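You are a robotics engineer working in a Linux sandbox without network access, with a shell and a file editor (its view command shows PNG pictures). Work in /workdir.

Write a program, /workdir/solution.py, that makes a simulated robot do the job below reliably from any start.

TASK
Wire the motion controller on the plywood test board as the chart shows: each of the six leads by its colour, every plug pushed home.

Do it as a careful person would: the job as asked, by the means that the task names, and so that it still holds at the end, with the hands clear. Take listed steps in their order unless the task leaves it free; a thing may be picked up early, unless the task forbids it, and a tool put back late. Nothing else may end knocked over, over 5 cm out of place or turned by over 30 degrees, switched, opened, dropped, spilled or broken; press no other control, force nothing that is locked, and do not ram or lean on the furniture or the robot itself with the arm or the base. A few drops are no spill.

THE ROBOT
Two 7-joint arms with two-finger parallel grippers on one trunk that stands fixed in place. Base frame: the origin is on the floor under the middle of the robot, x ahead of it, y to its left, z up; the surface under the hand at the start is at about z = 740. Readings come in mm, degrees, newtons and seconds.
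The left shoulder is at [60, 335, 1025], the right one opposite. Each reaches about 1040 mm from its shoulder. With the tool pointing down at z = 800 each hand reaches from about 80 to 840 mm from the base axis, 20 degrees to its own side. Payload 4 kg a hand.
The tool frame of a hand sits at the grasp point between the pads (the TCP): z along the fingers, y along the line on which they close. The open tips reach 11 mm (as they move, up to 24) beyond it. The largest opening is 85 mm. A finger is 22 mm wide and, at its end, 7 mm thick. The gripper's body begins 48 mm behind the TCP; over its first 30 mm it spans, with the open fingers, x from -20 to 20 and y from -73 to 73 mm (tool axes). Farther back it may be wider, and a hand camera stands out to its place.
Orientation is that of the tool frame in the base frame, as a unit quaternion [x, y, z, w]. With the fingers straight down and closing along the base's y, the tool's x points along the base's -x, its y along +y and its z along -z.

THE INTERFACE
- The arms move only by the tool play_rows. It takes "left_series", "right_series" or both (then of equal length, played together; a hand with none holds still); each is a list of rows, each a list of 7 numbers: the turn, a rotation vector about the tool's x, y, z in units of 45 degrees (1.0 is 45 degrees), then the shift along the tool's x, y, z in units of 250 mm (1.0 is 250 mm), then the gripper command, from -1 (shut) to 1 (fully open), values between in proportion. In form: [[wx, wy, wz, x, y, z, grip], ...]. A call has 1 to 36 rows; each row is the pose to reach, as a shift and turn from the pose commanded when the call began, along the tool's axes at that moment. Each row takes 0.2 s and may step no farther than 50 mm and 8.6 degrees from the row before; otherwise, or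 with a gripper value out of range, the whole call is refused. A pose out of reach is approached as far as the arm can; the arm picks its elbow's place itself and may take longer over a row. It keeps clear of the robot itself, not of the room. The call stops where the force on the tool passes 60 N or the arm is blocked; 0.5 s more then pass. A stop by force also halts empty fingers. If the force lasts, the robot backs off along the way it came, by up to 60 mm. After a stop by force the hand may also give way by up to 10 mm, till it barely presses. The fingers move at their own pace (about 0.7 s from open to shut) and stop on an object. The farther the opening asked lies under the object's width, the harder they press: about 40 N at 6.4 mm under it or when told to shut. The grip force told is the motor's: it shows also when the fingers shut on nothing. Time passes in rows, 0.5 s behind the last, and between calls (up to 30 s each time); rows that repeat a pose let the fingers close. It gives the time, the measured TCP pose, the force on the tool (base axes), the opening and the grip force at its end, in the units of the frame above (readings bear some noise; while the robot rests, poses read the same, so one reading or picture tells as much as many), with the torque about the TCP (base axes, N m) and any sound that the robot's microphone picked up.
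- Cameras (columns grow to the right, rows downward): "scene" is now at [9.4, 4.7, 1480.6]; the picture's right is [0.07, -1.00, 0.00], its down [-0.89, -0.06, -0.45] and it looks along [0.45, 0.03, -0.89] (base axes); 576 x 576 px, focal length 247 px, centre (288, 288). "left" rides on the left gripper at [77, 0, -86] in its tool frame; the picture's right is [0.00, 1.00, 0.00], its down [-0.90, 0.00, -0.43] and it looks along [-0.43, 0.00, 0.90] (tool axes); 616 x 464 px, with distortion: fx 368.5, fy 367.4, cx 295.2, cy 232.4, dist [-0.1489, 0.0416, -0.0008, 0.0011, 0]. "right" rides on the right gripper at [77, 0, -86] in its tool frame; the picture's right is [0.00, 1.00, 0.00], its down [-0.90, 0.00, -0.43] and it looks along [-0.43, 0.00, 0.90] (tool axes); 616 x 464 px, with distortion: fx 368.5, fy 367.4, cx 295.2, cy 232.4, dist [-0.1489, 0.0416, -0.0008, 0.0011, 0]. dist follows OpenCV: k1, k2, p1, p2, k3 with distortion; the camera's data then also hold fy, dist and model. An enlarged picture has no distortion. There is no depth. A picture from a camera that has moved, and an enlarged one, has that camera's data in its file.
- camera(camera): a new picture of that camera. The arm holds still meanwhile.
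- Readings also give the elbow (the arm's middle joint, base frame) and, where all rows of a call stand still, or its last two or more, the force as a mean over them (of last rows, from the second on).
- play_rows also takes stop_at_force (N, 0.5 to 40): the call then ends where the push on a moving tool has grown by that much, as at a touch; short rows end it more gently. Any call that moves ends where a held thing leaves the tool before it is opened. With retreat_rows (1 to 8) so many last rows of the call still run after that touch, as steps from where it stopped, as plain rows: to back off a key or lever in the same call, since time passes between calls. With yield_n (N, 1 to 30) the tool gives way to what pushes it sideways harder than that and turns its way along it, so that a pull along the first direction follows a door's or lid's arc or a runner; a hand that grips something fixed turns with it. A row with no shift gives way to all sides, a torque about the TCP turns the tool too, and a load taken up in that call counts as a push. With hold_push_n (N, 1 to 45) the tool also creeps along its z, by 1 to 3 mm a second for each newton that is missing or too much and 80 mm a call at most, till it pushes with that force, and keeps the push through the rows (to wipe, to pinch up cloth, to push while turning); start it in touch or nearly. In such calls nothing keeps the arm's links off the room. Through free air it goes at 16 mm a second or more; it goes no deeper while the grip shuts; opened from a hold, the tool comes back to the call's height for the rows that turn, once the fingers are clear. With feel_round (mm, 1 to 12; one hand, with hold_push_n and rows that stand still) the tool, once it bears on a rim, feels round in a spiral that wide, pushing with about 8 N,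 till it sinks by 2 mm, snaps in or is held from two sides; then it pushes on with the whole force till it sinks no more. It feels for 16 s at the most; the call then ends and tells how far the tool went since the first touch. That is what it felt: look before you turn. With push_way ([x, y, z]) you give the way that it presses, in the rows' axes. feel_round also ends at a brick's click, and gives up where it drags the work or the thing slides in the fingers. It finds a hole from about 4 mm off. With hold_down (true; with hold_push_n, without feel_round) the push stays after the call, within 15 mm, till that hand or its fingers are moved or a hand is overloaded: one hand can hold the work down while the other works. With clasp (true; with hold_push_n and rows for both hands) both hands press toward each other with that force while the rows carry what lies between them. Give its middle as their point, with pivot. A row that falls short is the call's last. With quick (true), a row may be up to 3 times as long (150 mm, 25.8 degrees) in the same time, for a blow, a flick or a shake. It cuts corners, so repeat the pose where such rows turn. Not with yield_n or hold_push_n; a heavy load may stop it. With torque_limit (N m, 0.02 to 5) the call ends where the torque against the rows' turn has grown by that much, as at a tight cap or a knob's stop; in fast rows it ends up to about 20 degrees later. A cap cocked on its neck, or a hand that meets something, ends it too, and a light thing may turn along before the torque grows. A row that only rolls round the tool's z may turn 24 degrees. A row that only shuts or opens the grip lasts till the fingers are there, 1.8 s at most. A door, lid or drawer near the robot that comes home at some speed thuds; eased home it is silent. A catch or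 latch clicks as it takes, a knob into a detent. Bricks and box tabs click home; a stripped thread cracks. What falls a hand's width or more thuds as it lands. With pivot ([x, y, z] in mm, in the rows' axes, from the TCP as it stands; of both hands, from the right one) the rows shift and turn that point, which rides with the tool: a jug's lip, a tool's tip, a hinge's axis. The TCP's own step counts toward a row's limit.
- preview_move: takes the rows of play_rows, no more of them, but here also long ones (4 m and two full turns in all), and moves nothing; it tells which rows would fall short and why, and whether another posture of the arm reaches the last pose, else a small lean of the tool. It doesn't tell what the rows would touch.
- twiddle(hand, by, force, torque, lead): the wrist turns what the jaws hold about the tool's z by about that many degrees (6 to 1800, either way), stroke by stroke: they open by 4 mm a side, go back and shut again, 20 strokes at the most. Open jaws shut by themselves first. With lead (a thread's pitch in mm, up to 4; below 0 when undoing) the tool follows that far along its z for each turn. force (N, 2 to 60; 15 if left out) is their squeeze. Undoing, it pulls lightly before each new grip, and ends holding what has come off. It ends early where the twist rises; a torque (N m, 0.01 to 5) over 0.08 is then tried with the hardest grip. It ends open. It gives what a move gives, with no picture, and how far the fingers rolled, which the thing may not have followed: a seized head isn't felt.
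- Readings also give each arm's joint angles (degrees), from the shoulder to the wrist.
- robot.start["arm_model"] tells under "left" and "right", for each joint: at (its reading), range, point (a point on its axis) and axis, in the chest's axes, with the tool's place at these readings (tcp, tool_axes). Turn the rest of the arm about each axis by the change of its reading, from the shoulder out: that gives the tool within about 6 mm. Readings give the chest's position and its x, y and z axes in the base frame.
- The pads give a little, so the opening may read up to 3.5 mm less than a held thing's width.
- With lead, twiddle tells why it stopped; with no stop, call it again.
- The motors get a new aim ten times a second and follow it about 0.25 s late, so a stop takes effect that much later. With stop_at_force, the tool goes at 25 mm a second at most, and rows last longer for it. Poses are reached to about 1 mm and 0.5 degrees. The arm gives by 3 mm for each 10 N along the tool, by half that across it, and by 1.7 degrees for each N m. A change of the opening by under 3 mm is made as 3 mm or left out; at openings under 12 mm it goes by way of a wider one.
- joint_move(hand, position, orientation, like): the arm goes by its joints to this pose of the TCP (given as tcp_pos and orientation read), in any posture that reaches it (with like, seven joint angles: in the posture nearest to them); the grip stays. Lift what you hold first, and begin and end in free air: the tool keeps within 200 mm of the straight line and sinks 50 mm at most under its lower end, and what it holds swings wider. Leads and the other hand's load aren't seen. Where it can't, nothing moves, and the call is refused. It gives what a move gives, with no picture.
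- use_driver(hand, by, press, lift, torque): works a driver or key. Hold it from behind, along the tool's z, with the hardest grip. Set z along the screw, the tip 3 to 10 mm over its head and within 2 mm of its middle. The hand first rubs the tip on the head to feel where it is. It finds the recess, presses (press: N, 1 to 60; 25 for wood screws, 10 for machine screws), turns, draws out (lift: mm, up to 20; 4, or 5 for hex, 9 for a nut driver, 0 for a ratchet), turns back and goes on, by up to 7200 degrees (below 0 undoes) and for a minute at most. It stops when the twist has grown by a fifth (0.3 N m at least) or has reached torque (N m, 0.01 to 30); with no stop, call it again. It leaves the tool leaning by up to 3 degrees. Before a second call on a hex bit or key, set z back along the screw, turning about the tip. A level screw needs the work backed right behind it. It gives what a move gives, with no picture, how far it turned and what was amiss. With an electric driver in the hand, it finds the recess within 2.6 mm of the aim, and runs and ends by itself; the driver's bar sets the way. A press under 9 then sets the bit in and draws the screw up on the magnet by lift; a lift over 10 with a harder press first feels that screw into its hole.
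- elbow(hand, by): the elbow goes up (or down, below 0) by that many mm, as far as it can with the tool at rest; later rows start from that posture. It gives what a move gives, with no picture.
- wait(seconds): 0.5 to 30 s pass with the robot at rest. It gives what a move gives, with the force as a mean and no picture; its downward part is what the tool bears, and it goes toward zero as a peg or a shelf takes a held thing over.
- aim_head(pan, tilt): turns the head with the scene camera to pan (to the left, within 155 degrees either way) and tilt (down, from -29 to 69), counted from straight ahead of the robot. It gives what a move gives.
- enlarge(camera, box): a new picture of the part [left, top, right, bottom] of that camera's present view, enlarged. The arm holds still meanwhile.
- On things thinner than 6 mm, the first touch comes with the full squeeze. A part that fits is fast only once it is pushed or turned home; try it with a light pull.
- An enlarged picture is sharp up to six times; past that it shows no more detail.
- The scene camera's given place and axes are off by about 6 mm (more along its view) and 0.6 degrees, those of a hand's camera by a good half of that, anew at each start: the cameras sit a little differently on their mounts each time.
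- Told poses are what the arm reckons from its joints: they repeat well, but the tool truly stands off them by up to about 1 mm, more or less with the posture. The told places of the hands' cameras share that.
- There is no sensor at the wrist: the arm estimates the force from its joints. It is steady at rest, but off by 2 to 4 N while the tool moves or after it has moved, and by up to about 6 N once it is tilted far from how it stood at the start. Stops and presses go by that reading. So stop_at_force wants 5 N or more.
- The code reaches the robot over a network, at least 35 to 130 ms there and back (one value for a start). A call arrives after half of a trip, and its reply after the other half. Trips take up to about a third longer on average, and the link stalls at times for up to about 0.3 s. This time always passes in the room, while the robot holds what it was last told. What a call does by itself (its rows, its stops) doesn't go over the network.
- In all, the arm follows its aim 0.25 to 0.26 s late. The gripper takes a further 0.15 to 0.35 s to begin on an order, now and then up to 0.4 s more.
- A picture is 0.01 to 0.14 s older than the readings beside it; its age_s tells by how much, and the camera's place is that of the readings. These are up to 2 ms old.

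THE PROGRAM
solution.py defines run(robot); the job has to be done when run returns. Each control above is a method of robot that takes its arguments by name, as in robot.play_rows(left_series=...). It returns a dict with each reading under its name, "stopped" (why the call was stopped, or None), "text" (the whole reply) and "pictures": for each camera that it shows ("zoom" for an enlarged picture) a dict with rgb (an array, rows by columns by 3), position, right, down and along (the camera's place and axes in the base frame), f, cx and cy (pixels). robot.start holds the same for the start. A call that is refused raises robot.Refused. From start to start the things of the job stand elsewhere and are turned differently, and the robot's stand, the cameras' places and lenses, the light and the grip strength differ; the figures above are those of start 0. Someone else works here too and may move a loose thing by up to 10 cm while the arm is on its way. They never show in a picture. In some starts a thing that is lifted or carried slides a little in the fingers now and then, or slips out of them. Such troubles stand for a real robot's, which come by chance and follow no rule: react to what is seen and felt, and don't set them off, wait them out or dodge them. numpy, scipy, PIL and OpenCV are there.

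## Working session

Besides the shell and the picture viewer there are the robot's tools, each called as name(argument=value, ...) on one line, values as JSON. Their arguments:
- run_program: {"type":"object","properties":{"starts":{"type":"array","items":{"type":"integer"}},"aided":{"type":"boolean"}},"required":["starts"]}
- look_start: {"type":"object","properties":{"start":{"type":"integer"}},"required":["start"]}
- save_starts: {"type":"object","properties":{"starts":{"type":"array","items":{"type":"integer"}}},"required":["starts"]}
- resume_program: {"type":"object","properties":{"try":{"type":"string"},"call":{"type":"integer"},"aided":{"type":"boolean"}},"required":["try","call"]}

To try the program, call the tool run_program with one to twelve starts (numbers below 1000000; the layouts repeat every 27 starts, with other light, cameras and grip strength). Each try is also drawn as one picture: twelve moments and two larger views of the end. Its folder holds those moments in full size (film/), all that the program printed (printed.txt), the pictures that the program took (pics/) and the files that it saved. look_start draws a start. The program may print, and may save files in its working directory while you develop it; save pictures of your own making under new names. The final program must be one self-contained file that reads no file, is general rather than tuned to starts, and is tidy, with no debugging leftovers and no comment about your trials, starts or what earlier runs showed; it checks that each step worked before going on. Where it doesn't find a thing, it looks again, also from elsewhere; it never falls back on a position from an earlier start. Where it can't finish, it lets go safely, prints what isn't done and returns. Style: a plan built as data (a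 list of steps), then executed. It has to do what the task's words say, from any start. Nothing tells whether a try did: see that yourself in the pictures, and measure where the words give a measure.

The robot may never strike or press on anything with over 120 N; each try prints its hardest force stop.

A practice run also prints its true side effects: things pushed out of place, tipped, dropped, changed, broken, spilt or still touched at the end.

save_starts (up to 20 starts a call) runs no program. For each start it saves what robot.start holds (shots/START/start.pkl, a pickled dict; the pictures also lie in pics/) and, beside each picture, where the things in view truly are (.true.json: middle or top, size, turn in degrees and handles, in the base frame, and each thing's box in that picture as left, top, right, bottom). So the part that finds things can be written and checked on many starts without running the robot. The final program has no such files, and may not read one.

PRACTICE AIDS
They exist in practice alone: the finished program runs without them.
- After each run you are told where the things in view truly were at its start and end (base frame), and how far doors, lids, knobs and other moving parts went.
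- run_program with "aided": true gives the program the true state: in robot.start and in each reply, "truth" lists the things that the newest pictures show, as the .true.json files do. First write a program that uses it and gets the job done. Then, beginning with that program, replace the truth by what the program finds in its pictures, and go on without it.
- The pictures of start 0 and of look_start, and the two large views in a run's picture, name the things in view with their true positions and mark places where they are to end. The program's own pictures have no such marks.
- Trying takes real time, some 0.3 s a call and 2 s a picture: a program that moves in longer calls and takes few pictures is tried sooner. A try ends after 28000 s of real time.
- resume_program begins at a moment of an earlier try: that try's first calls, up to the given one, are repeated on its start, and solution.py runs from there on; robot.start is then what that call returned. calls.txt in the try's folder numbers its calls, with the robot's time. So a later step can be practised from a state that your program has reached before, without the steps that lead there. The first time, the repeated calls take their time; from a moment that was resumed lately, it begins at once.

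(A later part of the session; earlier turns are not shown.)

View /workdir/out/a.png

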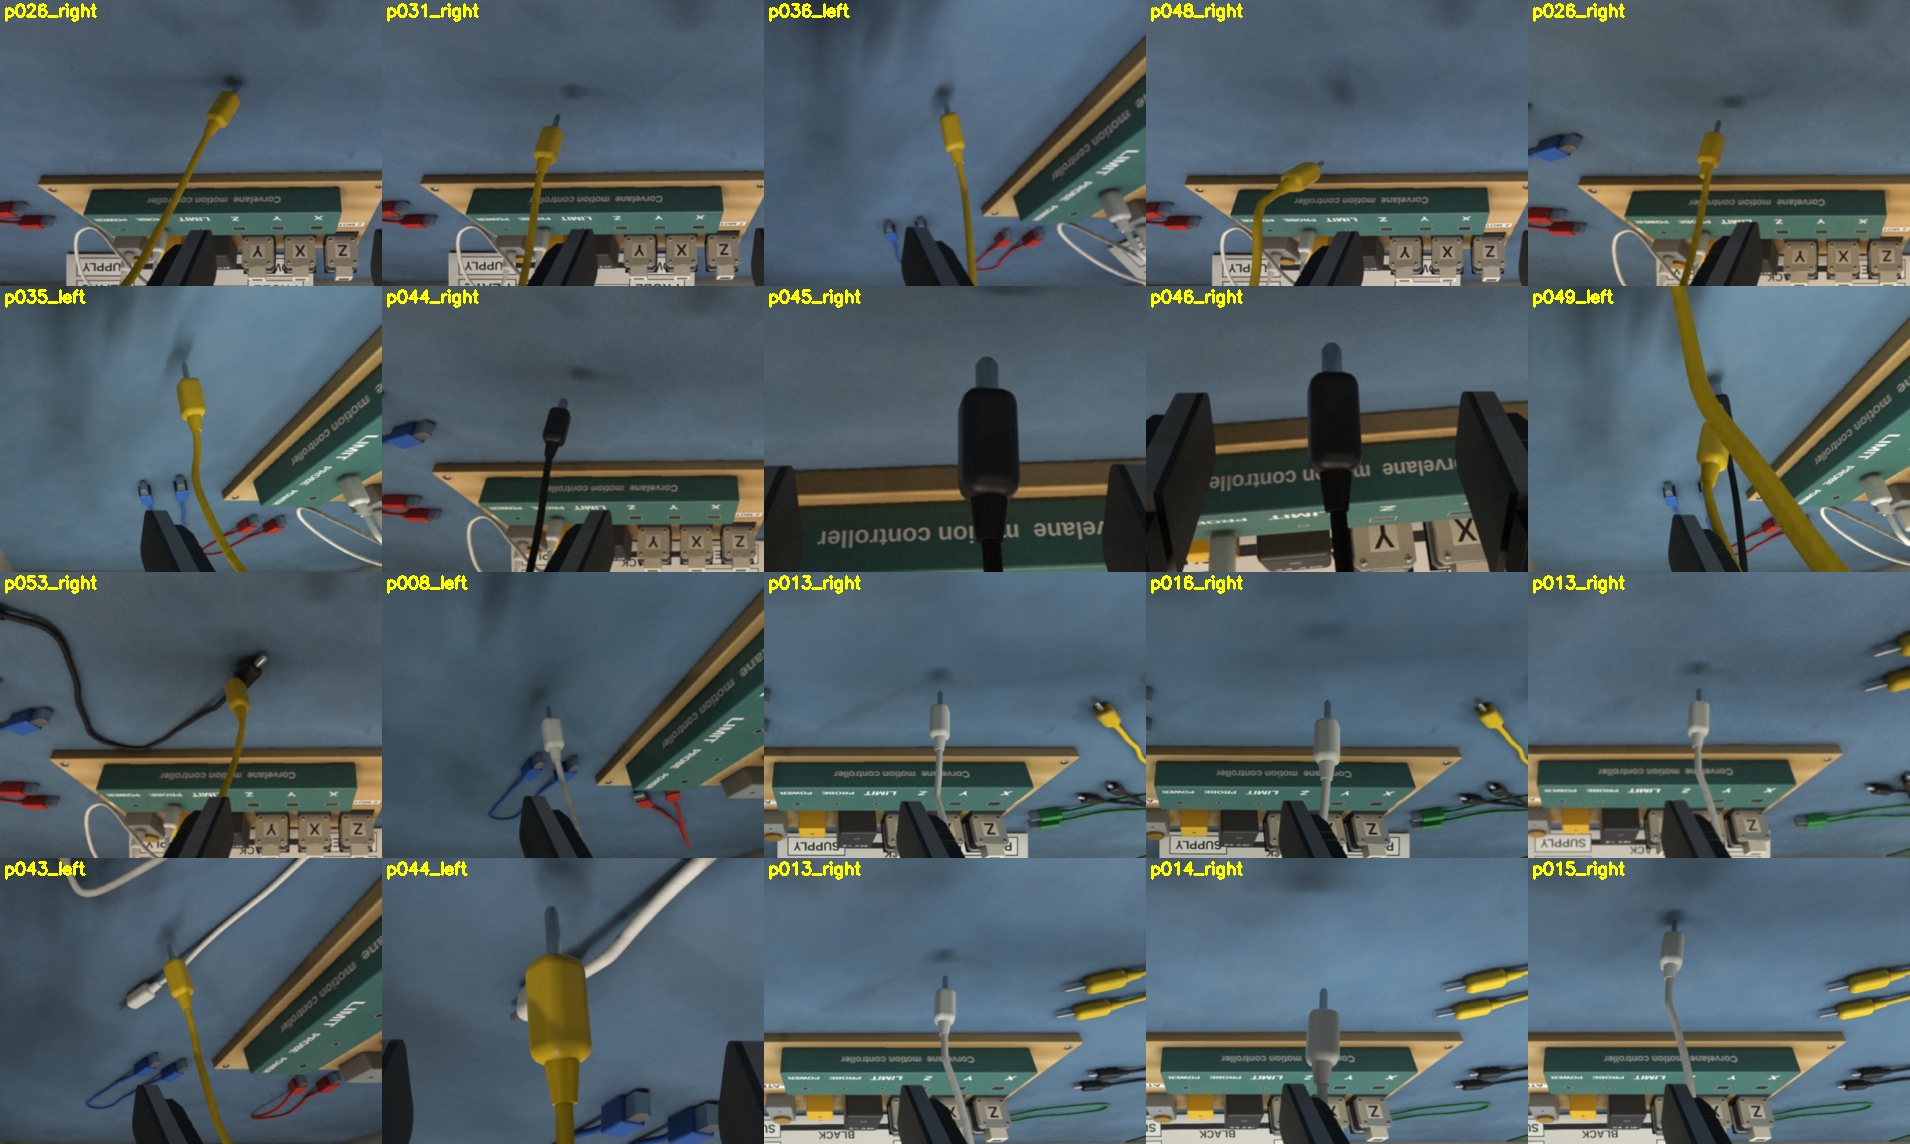

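```bash
cd /workdir; ls; ls src dev; wc -l src/*.py; cat src/a_base.py src/b_motion.py
```

```text
dev
out
pics
runs
shots
solution.py
src
start0
dev:
ba.py
build.sh
common.py
debug.py
e1.py
e2.py
e3.py
e4.py
e5.py
e6.py
e7.py
e8.py
e9.py
fake.py
kin.py
lg.sh
lib0.py
mont.py
pk.py
sheet.py
sim1.py
sim2.py
t1.py
t2.py
t3.py
t4.py
t5.py
util.py
v1.py
v2.py
v3.py
v4.py
v5.py
v6.py
v7.py
v8.py
w1.py

src:
a_base.py
b_motion.py
c_picture.py
d_things.py
e_job.py
   64 src/a_base.py
  255 src/b_motion.py
  148 src/c_picture.py
  209 src/d_things.py
  471 src/e_job.py
 1147 total
"""Wire the motion controller on the test board as its chart shows.

A lead is lifted by one plug so that the other hangs straight down.  Each hand
then takes one hanging plug in a grasp fit for pushing, and both plugs are
steered into their sockets by the hand cameras and pushed until they snap home.
Lengths are in mm, angles in degrees, forces in newtons.
"""
import math
import re
from collections import namedtuple
from dataclasses import dataclass

import cv2
import numpy as np
from scipy.spatial.transform import Rotation

AHEAD, LEFT, UP = np.eye(3)


class Setback(Exception):
    """A step did not have the effect that it should have."""


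# ---------------------------------------------------------------- geometry

def unit(v):
    return np.asarray(v, float) / np.linalg.norm(v)


def level(v):
    """The horizontal direction of a vector."""
    return unit([v[0], v[1], 0.0])


def turn(vector):
    """The rotation matrix of a rotation vector in degrees."""
    return Rotation.from_rotvec(vector, degrees=True).as_matrix()


def turn_vector(matrix):
    return Rotation.from_matrix(matrix).as_rotvec(degrees=True)


def leaning(side, angle=0.0):
    """Tool axes with the camera on the given side and the wrist leant toward it."""
    side, a = level(side), math.radians(angle)
    x = side * math.cos(a) - UP * math.sin(a)
    z = -side * math.sin(a) - UP * math.cos(a)
    return np.column_stack([x, np.cross(z, x), z])


def tilt_and_yaw(axes):
    """Split tool axes into a yaw about the vertical and the tilt that follows it."""
    hinge = np.cross(-UP, axes[:, 2])
    size = np.linalg.norm(hinge)
    tilt = hinge / max(size, 1e-9) * math.degrees(math.atan2(size, -axes[2, 2]))
    x = turn(-tilt) @ axes[:, 0]
    return tilt, math.degrees(math.atan2(x[1], x[0]))


def from_tilt_and_yaw(tilt, yaw):
    return turn(tilt) @ turn(UP * yaw) @ leaning(AHEAD)


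# ---------------------------------------------------------------- the arms

WRIST_BACK = 310.0          # from the TCP back to the wrist joint
WRIST_REACH = 715.0         # usable distance from the shoulder to the wrist
OPEN, SHUT = 85.0, 0.0
ROWS_PER_CALL = 36
DEGREES_PER_ROW = 8.0
OVERSTRAIN = 1e4
ROWS_PER_SWING = 6          # the period of a hanging lead


class Chain:
    """The joint model of one arm."""

    def __init__(self, start, hand):
        model = start['arm_model'][hand]
        chest = np.array(start['chest axes'], float).T
        origin = np.array(start['chest position'], float)
        self.at = np.array(model['at'], float)
        self.low, self.high = np.array(model['range'], float).T
        self.points = np.array(model['point']) @ chest.T + origin
        self.axes = np.array([unit(a) for a in model['axis']]) @ chest.T
        self.tcp = chest @ model['tcp'] + origin
        self.tool = Rotation.from_matrix(chest @ np.array(model['tool_axes']).T).as_matrix()
        self.shoulder = self.points[1]

    def forward(self, angles):
        """The TCP, the tool axes, and the joints' points and axes."""
        spin, shift, points, axes = np.eye(3), np.zeros(3), [], []
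        for own, point, axis in zip(turn(self.axes * (angles - self.at)[:, None]), self.points, self.axes):
            points.append(spin @ point + shift)
            axes.append(spin @ axis)
            shift = shift + spin @ (point - own @ point)
            spin = spin @ own
        return spin @ self.tcp + shift, spin @ self.tool, np.array(points), np.array(axes)

    def inverse(self, place, axes, angles):
        """The posture nearest to the given one that has this pose, or None."""
        for _ in range(40):
            tcp, tool, points, hinges = self.forward(angles)
            error = np.r_[(place - tcp) / 200, np.radians(turn_vector(axes @ tool.T))]
            if np.linalg.norm(error) < 2e-3:
                return angles
            jacobian = np.vstack([np.cross(hinges, tcp - points).T / 200, hinges.T])
            step = np.degrees(jacobian.T @ np.linalg.solve(jacobian @ jacobian.T + 2e-3 * np.eye(6), error))
            angles = angles + step * min(1.0, 20 / np.abs(step).max())
        return None

    def room(self, angles):
        """How far each joint is from the end of its range."""
        return np.minimum(angles - self.low, self.high - angles)

    def elbow_up(self, place, axes):
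        """The posture for this pose with the elbow on top and no joint flipped, or None."""
        to_wrist = place - WRIST_BACK * axes[:, 2] - self.shoulder
        bearing = math.degrees(math.atan2(to_wrist[1], to_wrist[0])) * np.sign(self.axes[0, 2])
        found = [self.inverse(place, axes, np.array([bearing, 30, 0, 85, 0, 65, roll], float))
                 for roll in (-120, 0, 120)]
        found = [q for q in found if q is not None and q[5] > 0 and self.room(q).min() > 0]
        return max(found, key=lambda q: self.forward(q)[2][3, 2]) if found else None

    def strain(self, poses, angles):
        """How awkward it is to follow the poses from this posture; past OVERSTRAIN, the joints may not do it."""
        side, cost = np.sign(self.shoulder[1]), 0.0
        for place, axes in poses:
            following = self.inverse(place, axes, angles)
            if following is None:
                return OVERSTRAIN * len(poses)
            points, room = self.forward(following)[2], self.room(following)
            elbow_out = side * points[3, 1] - max(side * self.shoulder[1], side * points[5, 1])
            cost += (1 + (np.abs(following - angles).max() / 10) ** 2 + np.maximum(0, 12 - room).sum()
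                     + max(0.0, elbow_out - 40) + 10 * (following[5] < 5) + OVERSTRAIN * (room.min() < 0))
            angles = following
        return cost


class Arm:
    """One arm, with the pose that it was last told to have."""

    def __init__(self, cell, hand):
        self.cell, self.hand = cell, hand
        self.chain = Chain(cell.robot.start, hand)
        self.outward = LEFT * np.sign(self.chain.shoulder[1])
        self.side = LEFT if hand == 'left' else -AHEAD          # to which it leans when it pushes a plug
        self.opening = min(self.width, OPEN)
        self.camera_shift = np.zeros(3)
        self.held = None
        self.take_measured_pose()

    def reading(self, name):
        return np.array(self.cell.readings[f'{self.hand}_{name}'], float)

    @property
    def width(self):
        return float(self.reading('grip_width'))

    @property
    def measured(self):
        return self.reading('tcp_pos'), Rotation.from_quat(self.reading('orientation')).as_matrix()

    @property
    def plug(self):
        """The pose of the plug that it holds."""
        place, axes = self.measured
        return Pose(place + axes @ self.held.plug.place, axes @ self.held.plug.axes)

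    def take_measured_pose(self):
        self.place, self.axes = self.measured

    def within_reach(self, place, axes):
        """The axes, leant toward the shoulder as far as it takes to reach the place."""
        hinge = np.cross(level(place - self.chain.shoulder), UP)
        for angle in range(0, 80, 2):
            leant = turn(hinge * angle) @ axes
            if np.linalg.norm(place - WRIST_BACK * leant[:, 2] - self.chain.shoulder) <= WRIST_REACH:
                return leant
        raise Setback(f'the {self.hand} hand cannot reach {np.round(place)}')

    def routes(self, place, axes, step, rows):
        """Straight ways to a pose: yawing either way round, leant throughout or upright in between.

        With a lead in hand, the speed rises and falls over one period of its swing, which leaves it still.
        """
        ramp = ROWS_PER_SWING if self.held else 1
        (tilt0, yaw0), (tilt1, yaw1) = tilt_and_yaw(self.axes), tilt_and_yaw(axes)
        short = (yaw1 - yaw0 + 180) % 360 - 180
        for yaw in (short, short - math.copysign(360, short)):
            first, last = np.r_[tilt0, yaw0], np.r_[tilt1, yaw0 + yaw]
            for corners in ([first, last], [first, first * [0, 0, 0, 1], last * [0, 0, 0, 1], last]):
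                corners = np.array(corners)
                legs = np.diff(corners, axis=0)
                tilts, yaws = np.linalg.norm(legs[:, :3], axis=1), np.abs(legs[:, 3])
                marks = np.r_[0, np.cumsum(np.sqrt(tilts ** 2 + tilts * yaws + yaws ** 2) + 1e-6)]
                count = math.ceil(max(1, rows - ramp + 1, marks[-1] / DEGREES_PER_ROW,
                                      np.linalg.norm(place - self.place) / step))
                shares = np.cumsum(np.convolve(np.ones(count), np.ones(ramp))) / (count * ramp)
                angles = np.column_stack([np.interp(shares * marks[-1], marks, c) for c in corners.T])
                yield [(self.place + (place - self.place) * s, from_tilt_and_yaw(a[:3], a[3]))
                       for s, a in zip(shares, angles)]

    def route(self, place, axes, step, rows=1):
        """The easiest straight way to a pose, and its strain."""
        angles, best, least = self.reading('joint angles'), None, math.inf
        for poses in self.routes(place, axes, step, rows):
            cost = self.chain.strain(poses, angles)
            if cost < least:
                best, least = poses, cost
            if least < 3 * len(poses):
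                break
        return best, least

    def rows(self, poses):
        return [[*(turn_vector(self.axes.T @ axes) / 45).tolist(), *(self.axes.T @ (place - self.place) / 250).tolist(),
                 2 * self.opening / OPEN - 1] for place, axes in poses]

    def move(self, place=None, axes=None, step=40.0, **options):
        place = self.place if place is None else place
        return self.cell.move({self: (place, self.axes if axes is None else axes)}, step, **options)

    def go(self, place, axes, step):
        """Go through free air to a pose: straight if the joints allow it."""
        if self.route(place, axes, step)[1] < OVERSTRAIN:
            self.move(place, axes, step)
        else:
            self.swing_to(place, axes)

    def grip(self, opening):
        self.opening = opening
        return self.cell.play({self: [(self.place, self.axes)] * 2})

    def swing_to(self, place, axes):
        """Go to a pose by the joints, ending with the elbow on top."""
        posture = self.chain.elbow_up(place, axes)
        if posture is None:
            raise Setback(f'the {self.hand} arm has no posture for {np.round(place)}')
        self.cell.call('joint_move', hand=self.hand, position=place.tolist(),
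                       orientation=Rotation.from_matrix(axes).as_quat().tolist(), like=posture.tolist())
        self.take_measured_pose()

    def look(self, at=None, field=None):
        """A picture from this hand, or an enlarged one that shows `field` mm around a point."""
        return self.cell.look(self.hand, at, field, self.measured[1] @ self.camera_shift)


class Cell:
    """The robot: its two arms, its cameras and its latest readings."""

    def __init__(self, robot):
        self.robot, self.readings = robot, robot.start
        self.left, self.right = self.arms = Arm(self, 'left'), Arm(self, 'right')
        self.table_colour = {}

    def other(self, arm):
        return self.right if arm is self.left else self.left

    def call(self, tool, **arguments):
        try:
            self.readings = getattr(self.robot, tool)(**arguments)
        except self.robot.Refused as refusal:
            raise Setback(f'{tool} was refused: {refusal}') from None
        return self.readings

    def play(self, series, **options):
        """Play equally long lists of poses, one for each arm that moves, till they end or are stopped."""
        length = len(next(iter(series.values())))
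        size = math.ceil(length / math.ceil(length / ROWS_PER_CALL))
        for first in range(0, length, size):
            part = {arm: poses[first:first + size] for arm, poses in series.items()}
            reply = self.call('play_rows', **{f'{arm.hand}_series': arm.rows(p) for arm, p in part.items()}, **options)
            for arm, poses in part.items():
                arm.place, arm.axes = poses[-1]
                place, axes = arm.measured
                if (reply['stopped'] or np.linalg.norm(place - arm.place) > 3
                        or np.linalg.norm(turn_vector(axes @ arm.axes.T)) > 2):
                    arm.take_measured_pose()
            if reply['stopped']:
                break
        return reply

    def move(self, goals, step=40.0, **options):
        """Move one arm or both in straight lines; only a stop that was asked for is in order."""
        series = {arm: arm.route(*goal, step)[0] for arm, goal in goals.items()}
        while min(map(len, series.values())) < (rows := max(map(len, series.values()))):
            series = {arm: poses if len(poses) == rows else arm.route(*goals[arm], step, rows)[0]
                      for arm, poses in series.items()}
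        reply = self.play(series, **options)
        if 'stop_at_force' in options:
            return reply
        for arm, (place, axes) in goals.items():
            if reply['stopped'] or np.linalg.norm(place - arm.place) > 8 or np.linalg.norm(turn_vector(axes @ arm.axes.T)) > 5:
                raise Setback(reply['stopped'] or f'the {arm.hand} hand fell short of {np.round(place)}')
        return reply

    def look(self, camera, at=None, field=None, shift=np.zeros(3)):
        if at is None:
            return Picture(self.robot.camera(camera=camera)['pictures'][camera], shift, self.table_colour.get(camera))
        view = self.view(camera, shift)
        size = np.array(view.size, float)
        half = size / 2 * np.clip(field * view.scale(at) / size[1], 1 / 6, 1)
        middle = np.clip(view.project(at), half, size - half)
        reply = self.robot.enlarge(camera=camera, box=np.r_[middle - half, middle + half].tolist())
        return Picture(reply['pictures']['zoom'], shift, self.table_colour.get(camera))

    def view(self, camera, shift):
        """Where a camera now is, reckoned from its first picture without taking another."""
        if camera == 'scene':
            return self.overview
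        start, (place, axes) = self.robot.start, getattr(self, camera).measured
        moved = axes @ Rotation.from_quat(start[camera + '_orientation']).as_matrix().T
        data = dict(start['pictures'][camera])
        data['position'] = place + moved @ (np.array(data['position']) - start[camera + '_tcp_pos'])
        data.update({name: moved @ data[name] for name in ('right', 'down', 'along')})
        return Picture(data, shift)
```

```bash
cd /workdir; cat src/c_picture.py src/d_things.py
```

```text
# ---------------------------------------------------------------- pictures

# Tints are log(R/G) and log(B/G) less those of the table, which cancels shadows and colour casts.
TINTS = {'table': (0.0, 0.0), 'neutral': (0.21, -0.21), 'plywood': (0.33, -0.5), 'teal': (-0.18, -0.24),
         'red': (1.3, -0.35), 'green': (-0.42, -0.66), 'blue': (-0.28, 0.4), 'yellow': (0.41, -1.2)}


class Picture:
    """A camera's picture together with the camera's place."""

    def __init__(self, data, shift=np.zeros(3), table_colour=None):
        self.rgb = cv2.GaussianBlur(np.asarray(data['rgb'], np.float32), (0, 0), 0.8)
        self.size = self.rgb.shape[1::-1]
        self.place = np.array(data['position'], float) + shift
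        self.axes = np.column_stack([data['right'], data['down'], data['along']]).astype(float)
        self.focal = np.array([data['f'], data.get('fy', data['f'])], float)
        self.centre = np.array([data['cx'], data['cy']], float)
        self.lens = np.array(data.get('dist', np.zeros(5)), float)
        self.table_colour = table_colour

    def scale(self, points):
        """Pixels per mm at the depth of the points."""
        return self.focal[0] / np.maximum((points - self.place) @ self.axes[:, 2], 1.0)

    def project(self, points):
        seen = (points - self.place) @ self.axes
        flat = seen[..., :2] / np.maximum(seen[..., 2:], 1.0)
        r2 = np.minimum((flat ** 2).sum(-1, keepdims=True), 2.0)
        return flat * (1 + self.lens[0] * r2 + self.lens[1] * r2 ** 2) * self.focal + self.centre

    def shows(self, points, margin=3):
        pixels = self.project(points)
        return np.all((pixels > margin) & (pixels < np.array(self.size) - 1 - margin), axis=-1)

    def sample(self, image, points):
        """The values that an image of this view has at a two-dimensional array of points."""
        pixels = self.project(points).astype(np.float32)
        return cv2.remap(image, pixels, None, cv2.INTER_LINEAR, borderMode=cv2.BORDER_REPLICATE)

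    def colour_at(self, points):
        """The typical log colour at the points, taken from the bluer half of them."""
        colours = np.log(self.sample(self.rgb, points)[self.shows(points)] + 3)
        blueness = colours[:, 2] - colours[:, 0]
        return np.median(colours[blueness >= np.percentile(blueness, 30)], axis=0)

    def darkness(self):
        return -np.log(self.rgb.mean(2) + 5) / 0.6

    def likeness(self, colour):
        """For each pixel, from 0 to 1, how surely it has the named colour."""
        logs = np.log(cv2.GaussianBlur(self.rgb, (0, 0), 0.8) + 3) - self.table_colour
        tint = logs[..., [0, 2]] - logs[..., [1]]
        own = np.array(TINTS.get(colour, TINTS['neutral']))
        rather = {name: ((tint - other) @ (own - other) / np.sum((own - other) ** 2) - 0.3) / 0.4
                  for name, other in TINTS.items() if np.any(other != own)}
        if colour in ('white', 'black'):
            table = self.likeness('table') + 1e-4
            bright = logs.mean(2) - cv2.blur(logs.mean(2) * table, (61, 61)) / cv2.blur(table, (61, 61))
            rather['opposite'] = 1 + (bright if colour == 'white' else -bright) / 0.3
            if colour == 'black':
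                rather['table'] = np.maximum(rather['table'], (-bright - 0.25) / 0.25)
        return np.clip(np.min(list(rather.values()), axis=0), 0, 1).astype(np.float32)


# A shape is known by its outline in a view: points on it, their outward directions and their tangents.
Outline = namedtuple('Outline', 'points outward along')
Pose = namedtuple('Pose', 'place axes')


def joined(outlines):
    return Outline(*map(np.vstack, zip(*outlines)))


def rigid(own):
    """The outline, for any view and pose, of a shape whose edges are fixed in it."""
    return lambda picture, pose: Outline(pose.place + own.points @ pose.axes.T, own.outward @ pose.axes.T,
                                         own.along @ pose.axes.T)


def straight_edge(start, end, outward, spacing=1.5):
    count = max(1, round(np.linalg.norm(end - start) / spacing))
    points = start + (end - start) * ((np.arange(count) + 0.5) / count)[:, None]
    return Outline(points, np.tile(unit(outward), (count, 1)), np.tile(unit(end - start), (count, 1)))


def grid(*spans):
    """All combinations of offsets, each given as (reach, step)."""
    steps = [np.arange(-round(reach / step), round(reach / step) + 1) * step for reach, step in spans]
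    return np.stack(np.meshgrid(*steps, indexing='ij'), -1).reshape(-1, len(spans))


def contrast(picture, like, outline, shifts, inside=1.5, outside=1.5):
    """For each shift of an outline, how much more `like` there is just inside it than just outside."""
    scores = []
    for some in np.array_split(shifts, 1 + len(shifts) // 4000):
        points = outline.points + some[:, None]
        step = (picture.sample(like, points - inside * outline.outward)
                - picture.sample(like, points + outside * outline.outward))
        scores.append(np.clip(step, -1, 1).mean(1))
    return np.concatenate(scores)


def find_edges(picture, like, outline, reach):
    """Where the picture's edge lies outward of each outline point, and how clear that edge is."""
    pixel = 1 / np.median(picture.scale(outline.points))
    step = pixel / 2
    gate = round(max(0.3, 1.5 * pixel) / step)
    offsets = np.arange(-round(reach / step) - gate - 2, round(reach / step) + gate + 3) * step
    points = outline.points[:, None] + offsets[:, None] * outline.outward[:, None]
    colours, likes = picture.sample(picture.rgb, points), picture.sample(like, points)
    slope = np.linalg.norm(np.gradient(colours, axis=1), axis=2)[:, gate:-gate]
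    clear = np.clip(likes[:, :-2 * gate] - likes[:, 2 * gate:], 0, 1)
    rows, best = np.arange(len(slope)), 1 + (np.sqrt(slope) * clear)[:, 1:-1].argmax(1)
    for _ in range(2):
        best = np.clip(best - 1 + np.argmax([slope[rows, best + k] for k in (-1, 0, 1)], axis=0), 1, slope.shape[1] - 2)
    before, top, after = (slope[rows, best + k] for k in (-1, 0, 1))
    between = np.clip((after - before) / np.maximum(2 * (2 * top - before - after), 1e-6), -0.5, 0.5)
    return offsets[gate + best] + between * step, clear[rows, best] * picture.shows(outline.points), pixel


def fit_outline(views, outline_of, pose, leeway, reaches=(2.5, 1.5, 0.8, 0.5)):
    """Move a pose till the shape's outline lies on the edges of the views.

    `leeway` is how far the pose may be off along and about its own axes.
    Returns the pose and the share of the outline that has found an edge.
    """
    first, stiffness = pose, np.diag(1 / np.r_[leeway[:3], np.radians(leeway[3:])] ** 2)
    for reach in reaches:
        rows, gaps, clear, noise = [], [], [], []
        for picture, like in views:
            outline = outline_of(picture, pose)
            offset, clarity, pixel = find_edges(picture, like, outline, reach)
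            normal = np.cross(outline.points - picture.place, outline.along)
            normal /= np.linalg.norm(normal, axis=1, keepdims=True)
            rows.append(np.hstack([normal @ first.axes, np.cross(outline.points - pose.place, normal) @ first.axes]))
            gaps.append(offset * (normal * outline.outward).sum(1))
            clear.append(np.clip((clarity - 0.15) / 0.35, 0, 1))
            noise.append(np.full(len(offset), max(0.1, 0.7 * pixel)))
        rows, gaps, clear, noise = np.vstack(rows), *map(np.concatenate, (gaps, clear, noise))
        moved = np.r_[(pose.place - first.place) @ first.axes, np.radians(turn_vector(first.axes.T @ pose.axes))]
        change = np.zeros(6)
        for tolerance in (reach, reach / 2, reach / 4, reach / 6, reach / 8):
            weight = clear / (1 + ((gaps - rows @ change) / np.maximum(noise, tolerance)) ** 2) ** 2 / (2 * noise) ** 2
            change = np.linalg.solve((rows.T * weight) @ rows + stiffness, (rows.T * weight) @ gaps - stiffness @ moved)
        pose = Pose(pose.place + first.axes @ change[:3], turn(first.axes @ np.degrees(change[3:])) @ pose.axes)
    return pose, float(np.mean((clear > 0.3) & (np.abs(gaps - rows @ change) < 2.5 * noise)))


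# ---------------------------------------------------------------- the things and how they are found

# A plug's pose lies in the front face of its body: x across its width, y across its height, z along its nose.
PlugKind = namedtuple('PlugKind', 'width height rounding nose hole')
BLOCK = PlugKind(width=14.0, height=15.0, rounding=1.2, nose=13.0, hole=(9.1, 13.1))
JACK = PlugKind(width=12.0, height=13.0, rounding=3.5, nose=14.0, hole=(4.5,))
BARREL = PlugKind(width=12.0, height=13.0, rounding=3.5, nose=10.0, hole=(6.6,))
BODY_LENGTH, SLEEVE_LENGTH = 26.0, 9.0

# The board's pose lies in the middle of the controller's row of sockets.
SOCKETS = {'X': (0, 105, 0), 'Y': (0, 63, 0), 'Z': (0, 21, 0),
           'LIMIT': (0, -21, 0), 'PROBE': (0, -63, 0), 'POWER': (0, -105, 0),
           'Z MOTOR': (110, 146, 30), 'X MOTOR': (110, 88, 30), 'Y MOTOR': (110, 30, 30),
           'SUPPLY': (104, -32, 6), 'SENSOR': (108, -92, -2), 'PLATE': (104, -148, -8)}
BOARD_HEIGHT = 42.0         # of the controller's top over the table
BOARD_MIDDLE, BOARD_HALF_SIZE = np.array([60, 0]), np.array([105, 178])

# The chart, in the order in which the left hand always leans over sockets that are still empty.
Lead = namedtuple('Lead', 'colour kind controller device')
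CHART = [Lead('white', JACK, 'PROBE', 'PLATE'),
         Lead('yellow', JACK, 'LIMIT', 'SENSOR'),
         Lead('black', BARREL, 'POWER', 'SUPPLY'),
         Lead('green', BLOCK, 'Y', 'Y MOTOR'),
         Lead('red', BLOCK, 'X', 'X MOTOR'),
         Lead('blue', BLOCK, 'Z', 'Z MOTOR')]

FINGER_TIP, FINGER_HALF_WIDTH = 23.6, 11.0


def plug_outline(kind):
    """The outline of a plug's body and of the sleeve behind it."""
    half = np.array([kind.width, kind.height, BODY_LENGTH]) / 2 - kind.rounding
    core = grid(*[(1, 1)] * 3)
    core = core[np.all(core != 0, axis=1)] * half - [0, 0, BODY_LENGTH / 2]

    def outline(picture, pose):
        corners = pose.place + core @ pose.axes.T
        middle, nose = corners.mean(0), pose.axes[:, 2]
        ring = cv2.convexHull(picture.project(corners).astype(np.float32), returnPoints=False)[:, 0]
        edges = []
        for start, end in zip(corners[ring], corners[np.roll(ring, -1)]):
            outward = unit(np.cross(start - picture.place, end - start))
            outward *= np.sign(outward @ (start - middle))
            edges.append(straight_edge(start + kind.rounding * outward, end + kind.rounding * outward, outward))
        body = joined(edges)
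        side = unit(np.cross(middle - picture.place, nose))
        backward = np.cross(unit(middle - picture.place), side)
        bare = (np.abs((body.points - middle) @ side) > 4.8) | (body.outward @ backward < 0.3)
        end = pose.place - nose * (BODY_LENGTH + SLEEVE_LENGTH)
        sleeve = [straight_edge(end + s * 3.0, end + s * 3.5 + nose * 4.5, s) for s in (side, -side)]
        return joined([Outline(*(part[bare] for part in body)), *sleeve])
    return outline


def socket_outline(sockets):
    """The outline of the holes of sockets, each given as its place in the pose's axes and its size."""
    parts = []
    for place, hole in sockets:
        if len(hole) == 2:
            for out, along in ((AHEAD, LEFT), (-AHEAD, LEFT), (LEFT, AHEAD), (-LEFT, AHEAD)):
                middle, half = place + out * np.r_[hole, 0] / 2, along * (np.r_[hole, 0] / 2 - 0.6)
                parts.append(straight_edge(middle - half, middle + half, out))
        else:
            out = turn(np.arange(0, 360, 15)[:, None] * UP) @ AHEAD
            parts.append(Outline(place + out * hole[0] / 2, out, np.cross(UP, out)))
    return rigid(joined(parts))


def finger_outline(opening):
    """The outline of the fingertips as their own hand's camera sees them."""
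    x, tip, parts = FINGER_HALF_WIDTH, FINGER_TIP, []
    for s in (-1, 1):
        inner = s * (opening / 2 + 0.3)
        for start, end, out in (((x - 0.6, inner + s, tip - 2.2), (x - 0.6, inner + 7 * s, tip - 2.2), (0.87, 0, 0.5)),
                                ((x - 5, inner, tip), (5 - x, inner, tip), (0, -s, 0)),
                                ((-x, inner, tip - 5), (-x, inner, tip - 25), (0, -s, 0))):
            parts.append(straight_edge(np.array(start), np.array(end), out, 0.5 if out[0] else 1.0))
    return rigid(joined(parts))


def fit_fingers(picture, tool, opening):
    """The pose at which a hand's camera sees its own fingertips, and how well they fit."""
    like, outline = picture.darkness() + 0.8 * picture.likeness('neutral'), finger_outline(opening)
    shifts = grid((10, 1), (9, 0.75), (16, 1.5)) @ tool.axes.T
    best = shifts[contrast(picture, like, outline(picture, tool), shifts, 0.8, 0.8).argmax()]
    return fit_outline([(picture, like)], outline, Pose(tool.place + best, tool.axes), [20] * 3 + [0.01] * 3,
                       (1.2, 1.0, 0.8, 0.5))


def spot_board(picture, table_z):
    """The board's rough pose from the teal controller with plywood around it, and how sure that is."""
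    x, y = np.meshgrid(np.arange(300, 900, 2.0), np.arange(-400, 500, 2.0), indexing='ij')
    points = np.dstack([x, y, np.full_like(x, table_z + BOARD_HEIGHT)])
    teal, wood = np.zeros((2, 81, 181), np.float32)
    teal[25:56, 30:151] = 1
    wood[57:66, 15:166] = wood[20:56, 12:26] = wood[20:56, 155:169] = 1
    score = sum(cv2.filter2D(picture.sample(picture.likeness(colour), points), -1, mask / mask.sum())
                for colour, mask in (('teal', teal), ('plywood', wood))) / 2
    return Pose(points.reshape(-1, 3)[score.argmax()], np.eye(3)), float(score.max())


def fit_board(pictures, board):
    """The board's pose from the holes of all its sockets, and how well they fit."""
    outline = socket_outline([(np.array(SOCKETS[name], float), lead.kind.hole)
                              for lead in CHART for name in (lead.controller, lead.device)])
    views = [(picture, picture.darkness()) for picture in pictures]
    for span, yaws in (((30, 2.0), (0,)), ((4, 1.0), np.arange(-3, 3.1, 0.75))):
        shifts, trials = grid(span, span, (6, 3)), []
        for yaw in yaws:
            axes = turn(UP * yaw) @ board.axes
            few = Outline(*(part[::3] for part in outline(None, Pose(board.place, axes))))
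            score = sum(contrast(picture, like, few, shifts, 2.0, span[1]) for picture, like in views)
            trials.append((score.max(), Pose(board.place + shifts[score.argmax()], axes)))
        board = max(trials, key=lambda trial: trial[0])[1]
    return fit_outline(views, outline, board, [10, 10, 10, 0.01, 0.01, 3], (2.0, 1.5, 1.0, 1.0))


def fit_socket(pictures, socket, hole):
    """A socket's pose from close pictures, near where it is expected, and how well it fits."""
    outline, trials = socket_outline([(np.zeros(3), hole)]), []
    shifts = grid((9, 0.4), (9, 0.4), (4 * (len(pictures) > 1), 1))
    for sign in (1, -1):                      # a hole is dark unless it mirrors a lamp
        views = [(picture, sign * picture.darkness()) for picture in pictures]
        score = sum(contrast(picture, cv2.GaussianBlur(like, (0, 0), 0.2 * picture.scale(socket.place)),
                             outline(picture, socket), shifts, 0.8, 0.35) for picture, like in views)
        trials.append((score.max() * (1 if sign > 0 else 0.6), views, shifts[score.argmax()]))
    _, views, shift = max(trials, key=lambda trial: trial[0])
    leeway = [5, 5, 3 if len(pictures) > 1 else 0.01, 0.01, 0.01, 0.5]
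    return fit_outline(views, outline, Pose(socket.place + shift, socket.axes), leeway, (0.8, 0.5, 0.4))


def lying(centre, yaw):
    """The pose of a plug that lies with its body's centre at a place."""
    nose = turn(UP * yaw) @ AHEAD
    return Pose(centre + nose * BODY_LENGTH / 2, np.column_stack([np.cross(UP, nose), UP, nose]))


def upright(front, side):
    """The pose of a plug with its nose down and its x toward a side."""
    return Pose(front, leaning(side))


def centre_of(plug):
    return plug.place - plug.axes[:, 2] * BODY_LENGTH / 2


def spot_plugs(picture, lead, table_z, allowed):
    """The plugs of a lead that lie on the table where `allowed` holds, with their scores, best first."""
    like, table = picture.likeness(lead.colour), picture.likeness('table')
    x, y = np.meshgrid(np.arange(150, 1100, 1.5), np.arange(-750, 850, 1.5), indexing='ij')
    points = np.dstack([x, y, np.full_like(x, table_z + lead.kind.height / 2)])
    flat = picture.sample(like, points) * picture.shows(points) * allowed(points)
    near = cv2.dilate(flat, np.ones((7, 7)))
    blob = cv2.GaussianBlur(flat, (0, 0), 3) - cv2.blur(flat, (31, 31))
    blob *= cv2.blur(picture.sample(table, points), (31, 31)) > 0.3
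    outline, shifts, found = plug_outline(lead.kind), grid((7.5, 1.5), (7.5, 1.5), (0, 1)), []
    for _ in range(8):
        row, column = np.unravel_index(blob.argmax(), blob.shape)
        if blob[row, column] < 0.25:
            break
        cv2.circle(blob, (int(column), int(row)), 8, 0, -1)
        trials = []
        for yaw in range(0, 360, 12):
            pose = lying(points[row, column], yaw)
            score = contrast(picture, like, outline(picture, pose), shifts, 2.0, 2.0)
            place = pose.place + shifts[score.argmax()]
            probes = (place + np.outer([-42, -48, -54, 22, 28, 34], pose.axes[:, 2]) - points[0, 0])[:, :2] / 1.5
            cord = near[tuple(np.clip(np.round(probes), 0, np.array(near.shape) - 1).astype(int).T)]
            trials.append((score.max() + 0.15 * (cord[:3].mean() - cord[3:].mean() - 1), Pose(place, pose.axes)))
        score, pose = max(trials, key=lambda trial: trial[0])
        inside = centre_of(pose) + grid((3, 1.5), (0, 1), (9, 1.5)) @ pose.axes.T
        found.append((score * min(1.0, picture.sample(like, inside[None]).mean() / 0.8), pose))
    kept = []
    for score, pose in sorted(found, key=lambda trial: -trial[0]):
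        if score > 0.6 and all(np.linalg.norm(centre_of(pose) - centre_of(other)) > 11 for _, other in kept):
            kept.append((score, pose))
    return kept[:2]


def fit_plug(pictures, colour, kind, expected, spans, leeway, rolls=(0,)):
    """A plug's pose near an expected one, and how well it fits.

    `spans` are the (reach, step) of the search across the first view and along it.
    """
    views, outline = [(picture, picture.likeness(colour)) for picture in pictures], plug_outline(kind)
    along = unit(centre_of(expected) - pictures[0].place)
    across = unit(np.cross(pictures[0].axes[:, 1], along))
    frame = np.column_stack([across, np.cross(along, across), along])

    def searched(pose, across_span, along_span):
        shifts, gap = grid(across_span, across_span, along_span) @ frame.T, max(1.0, across_span[1])
        score = sum(contrast(picture, like, outline(picture, pose), shifts, gap, gap) for picture, like in views)
        return Pose(pose.place + shifts[score.argmax()], pose.axes)

    rough, fits = searched(expected, *spans), []
    for roll in rolls:
        pose = searched(Pose(rough.place, turn(rough.axes[:, 2] * roll) @ rough.axes), (3, 0.75), (spans[1][0] / 6, 2))
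        fits.append(fit_outline(views, outline, pose, leeway, (3, 3, 2, 1.2, 0.8, 0.5)))
    return max(fits, key=lambda fit: fit[1])


def nose_is_broad(picture, plug):
    """Whether a block plug's nose shows its broad side (12 mm) along the plug's y, and not its narrow one (8 mm)."""
    across = np.arange(-8, 8.01, 0.25)
    points = (plug.place + across[:, None] * plug.axes[:, 1] + np.arange(3, 7.1, 0.5)[:, None, None] * plug.axes[:, 2]
              + 4 * plug.axes[:, 0])
    slope = np.linalg.norm(np.gradient(np.log(picture.sample(picture.rgb, points) + 5).mean(0), axis=0), axis=1)
    broad, narrow = (sum(slope[np.abs(across - s * half) < 0.8].max() for s in (-1, 1)) for half in (6, 4))
    return broad > narrow
```

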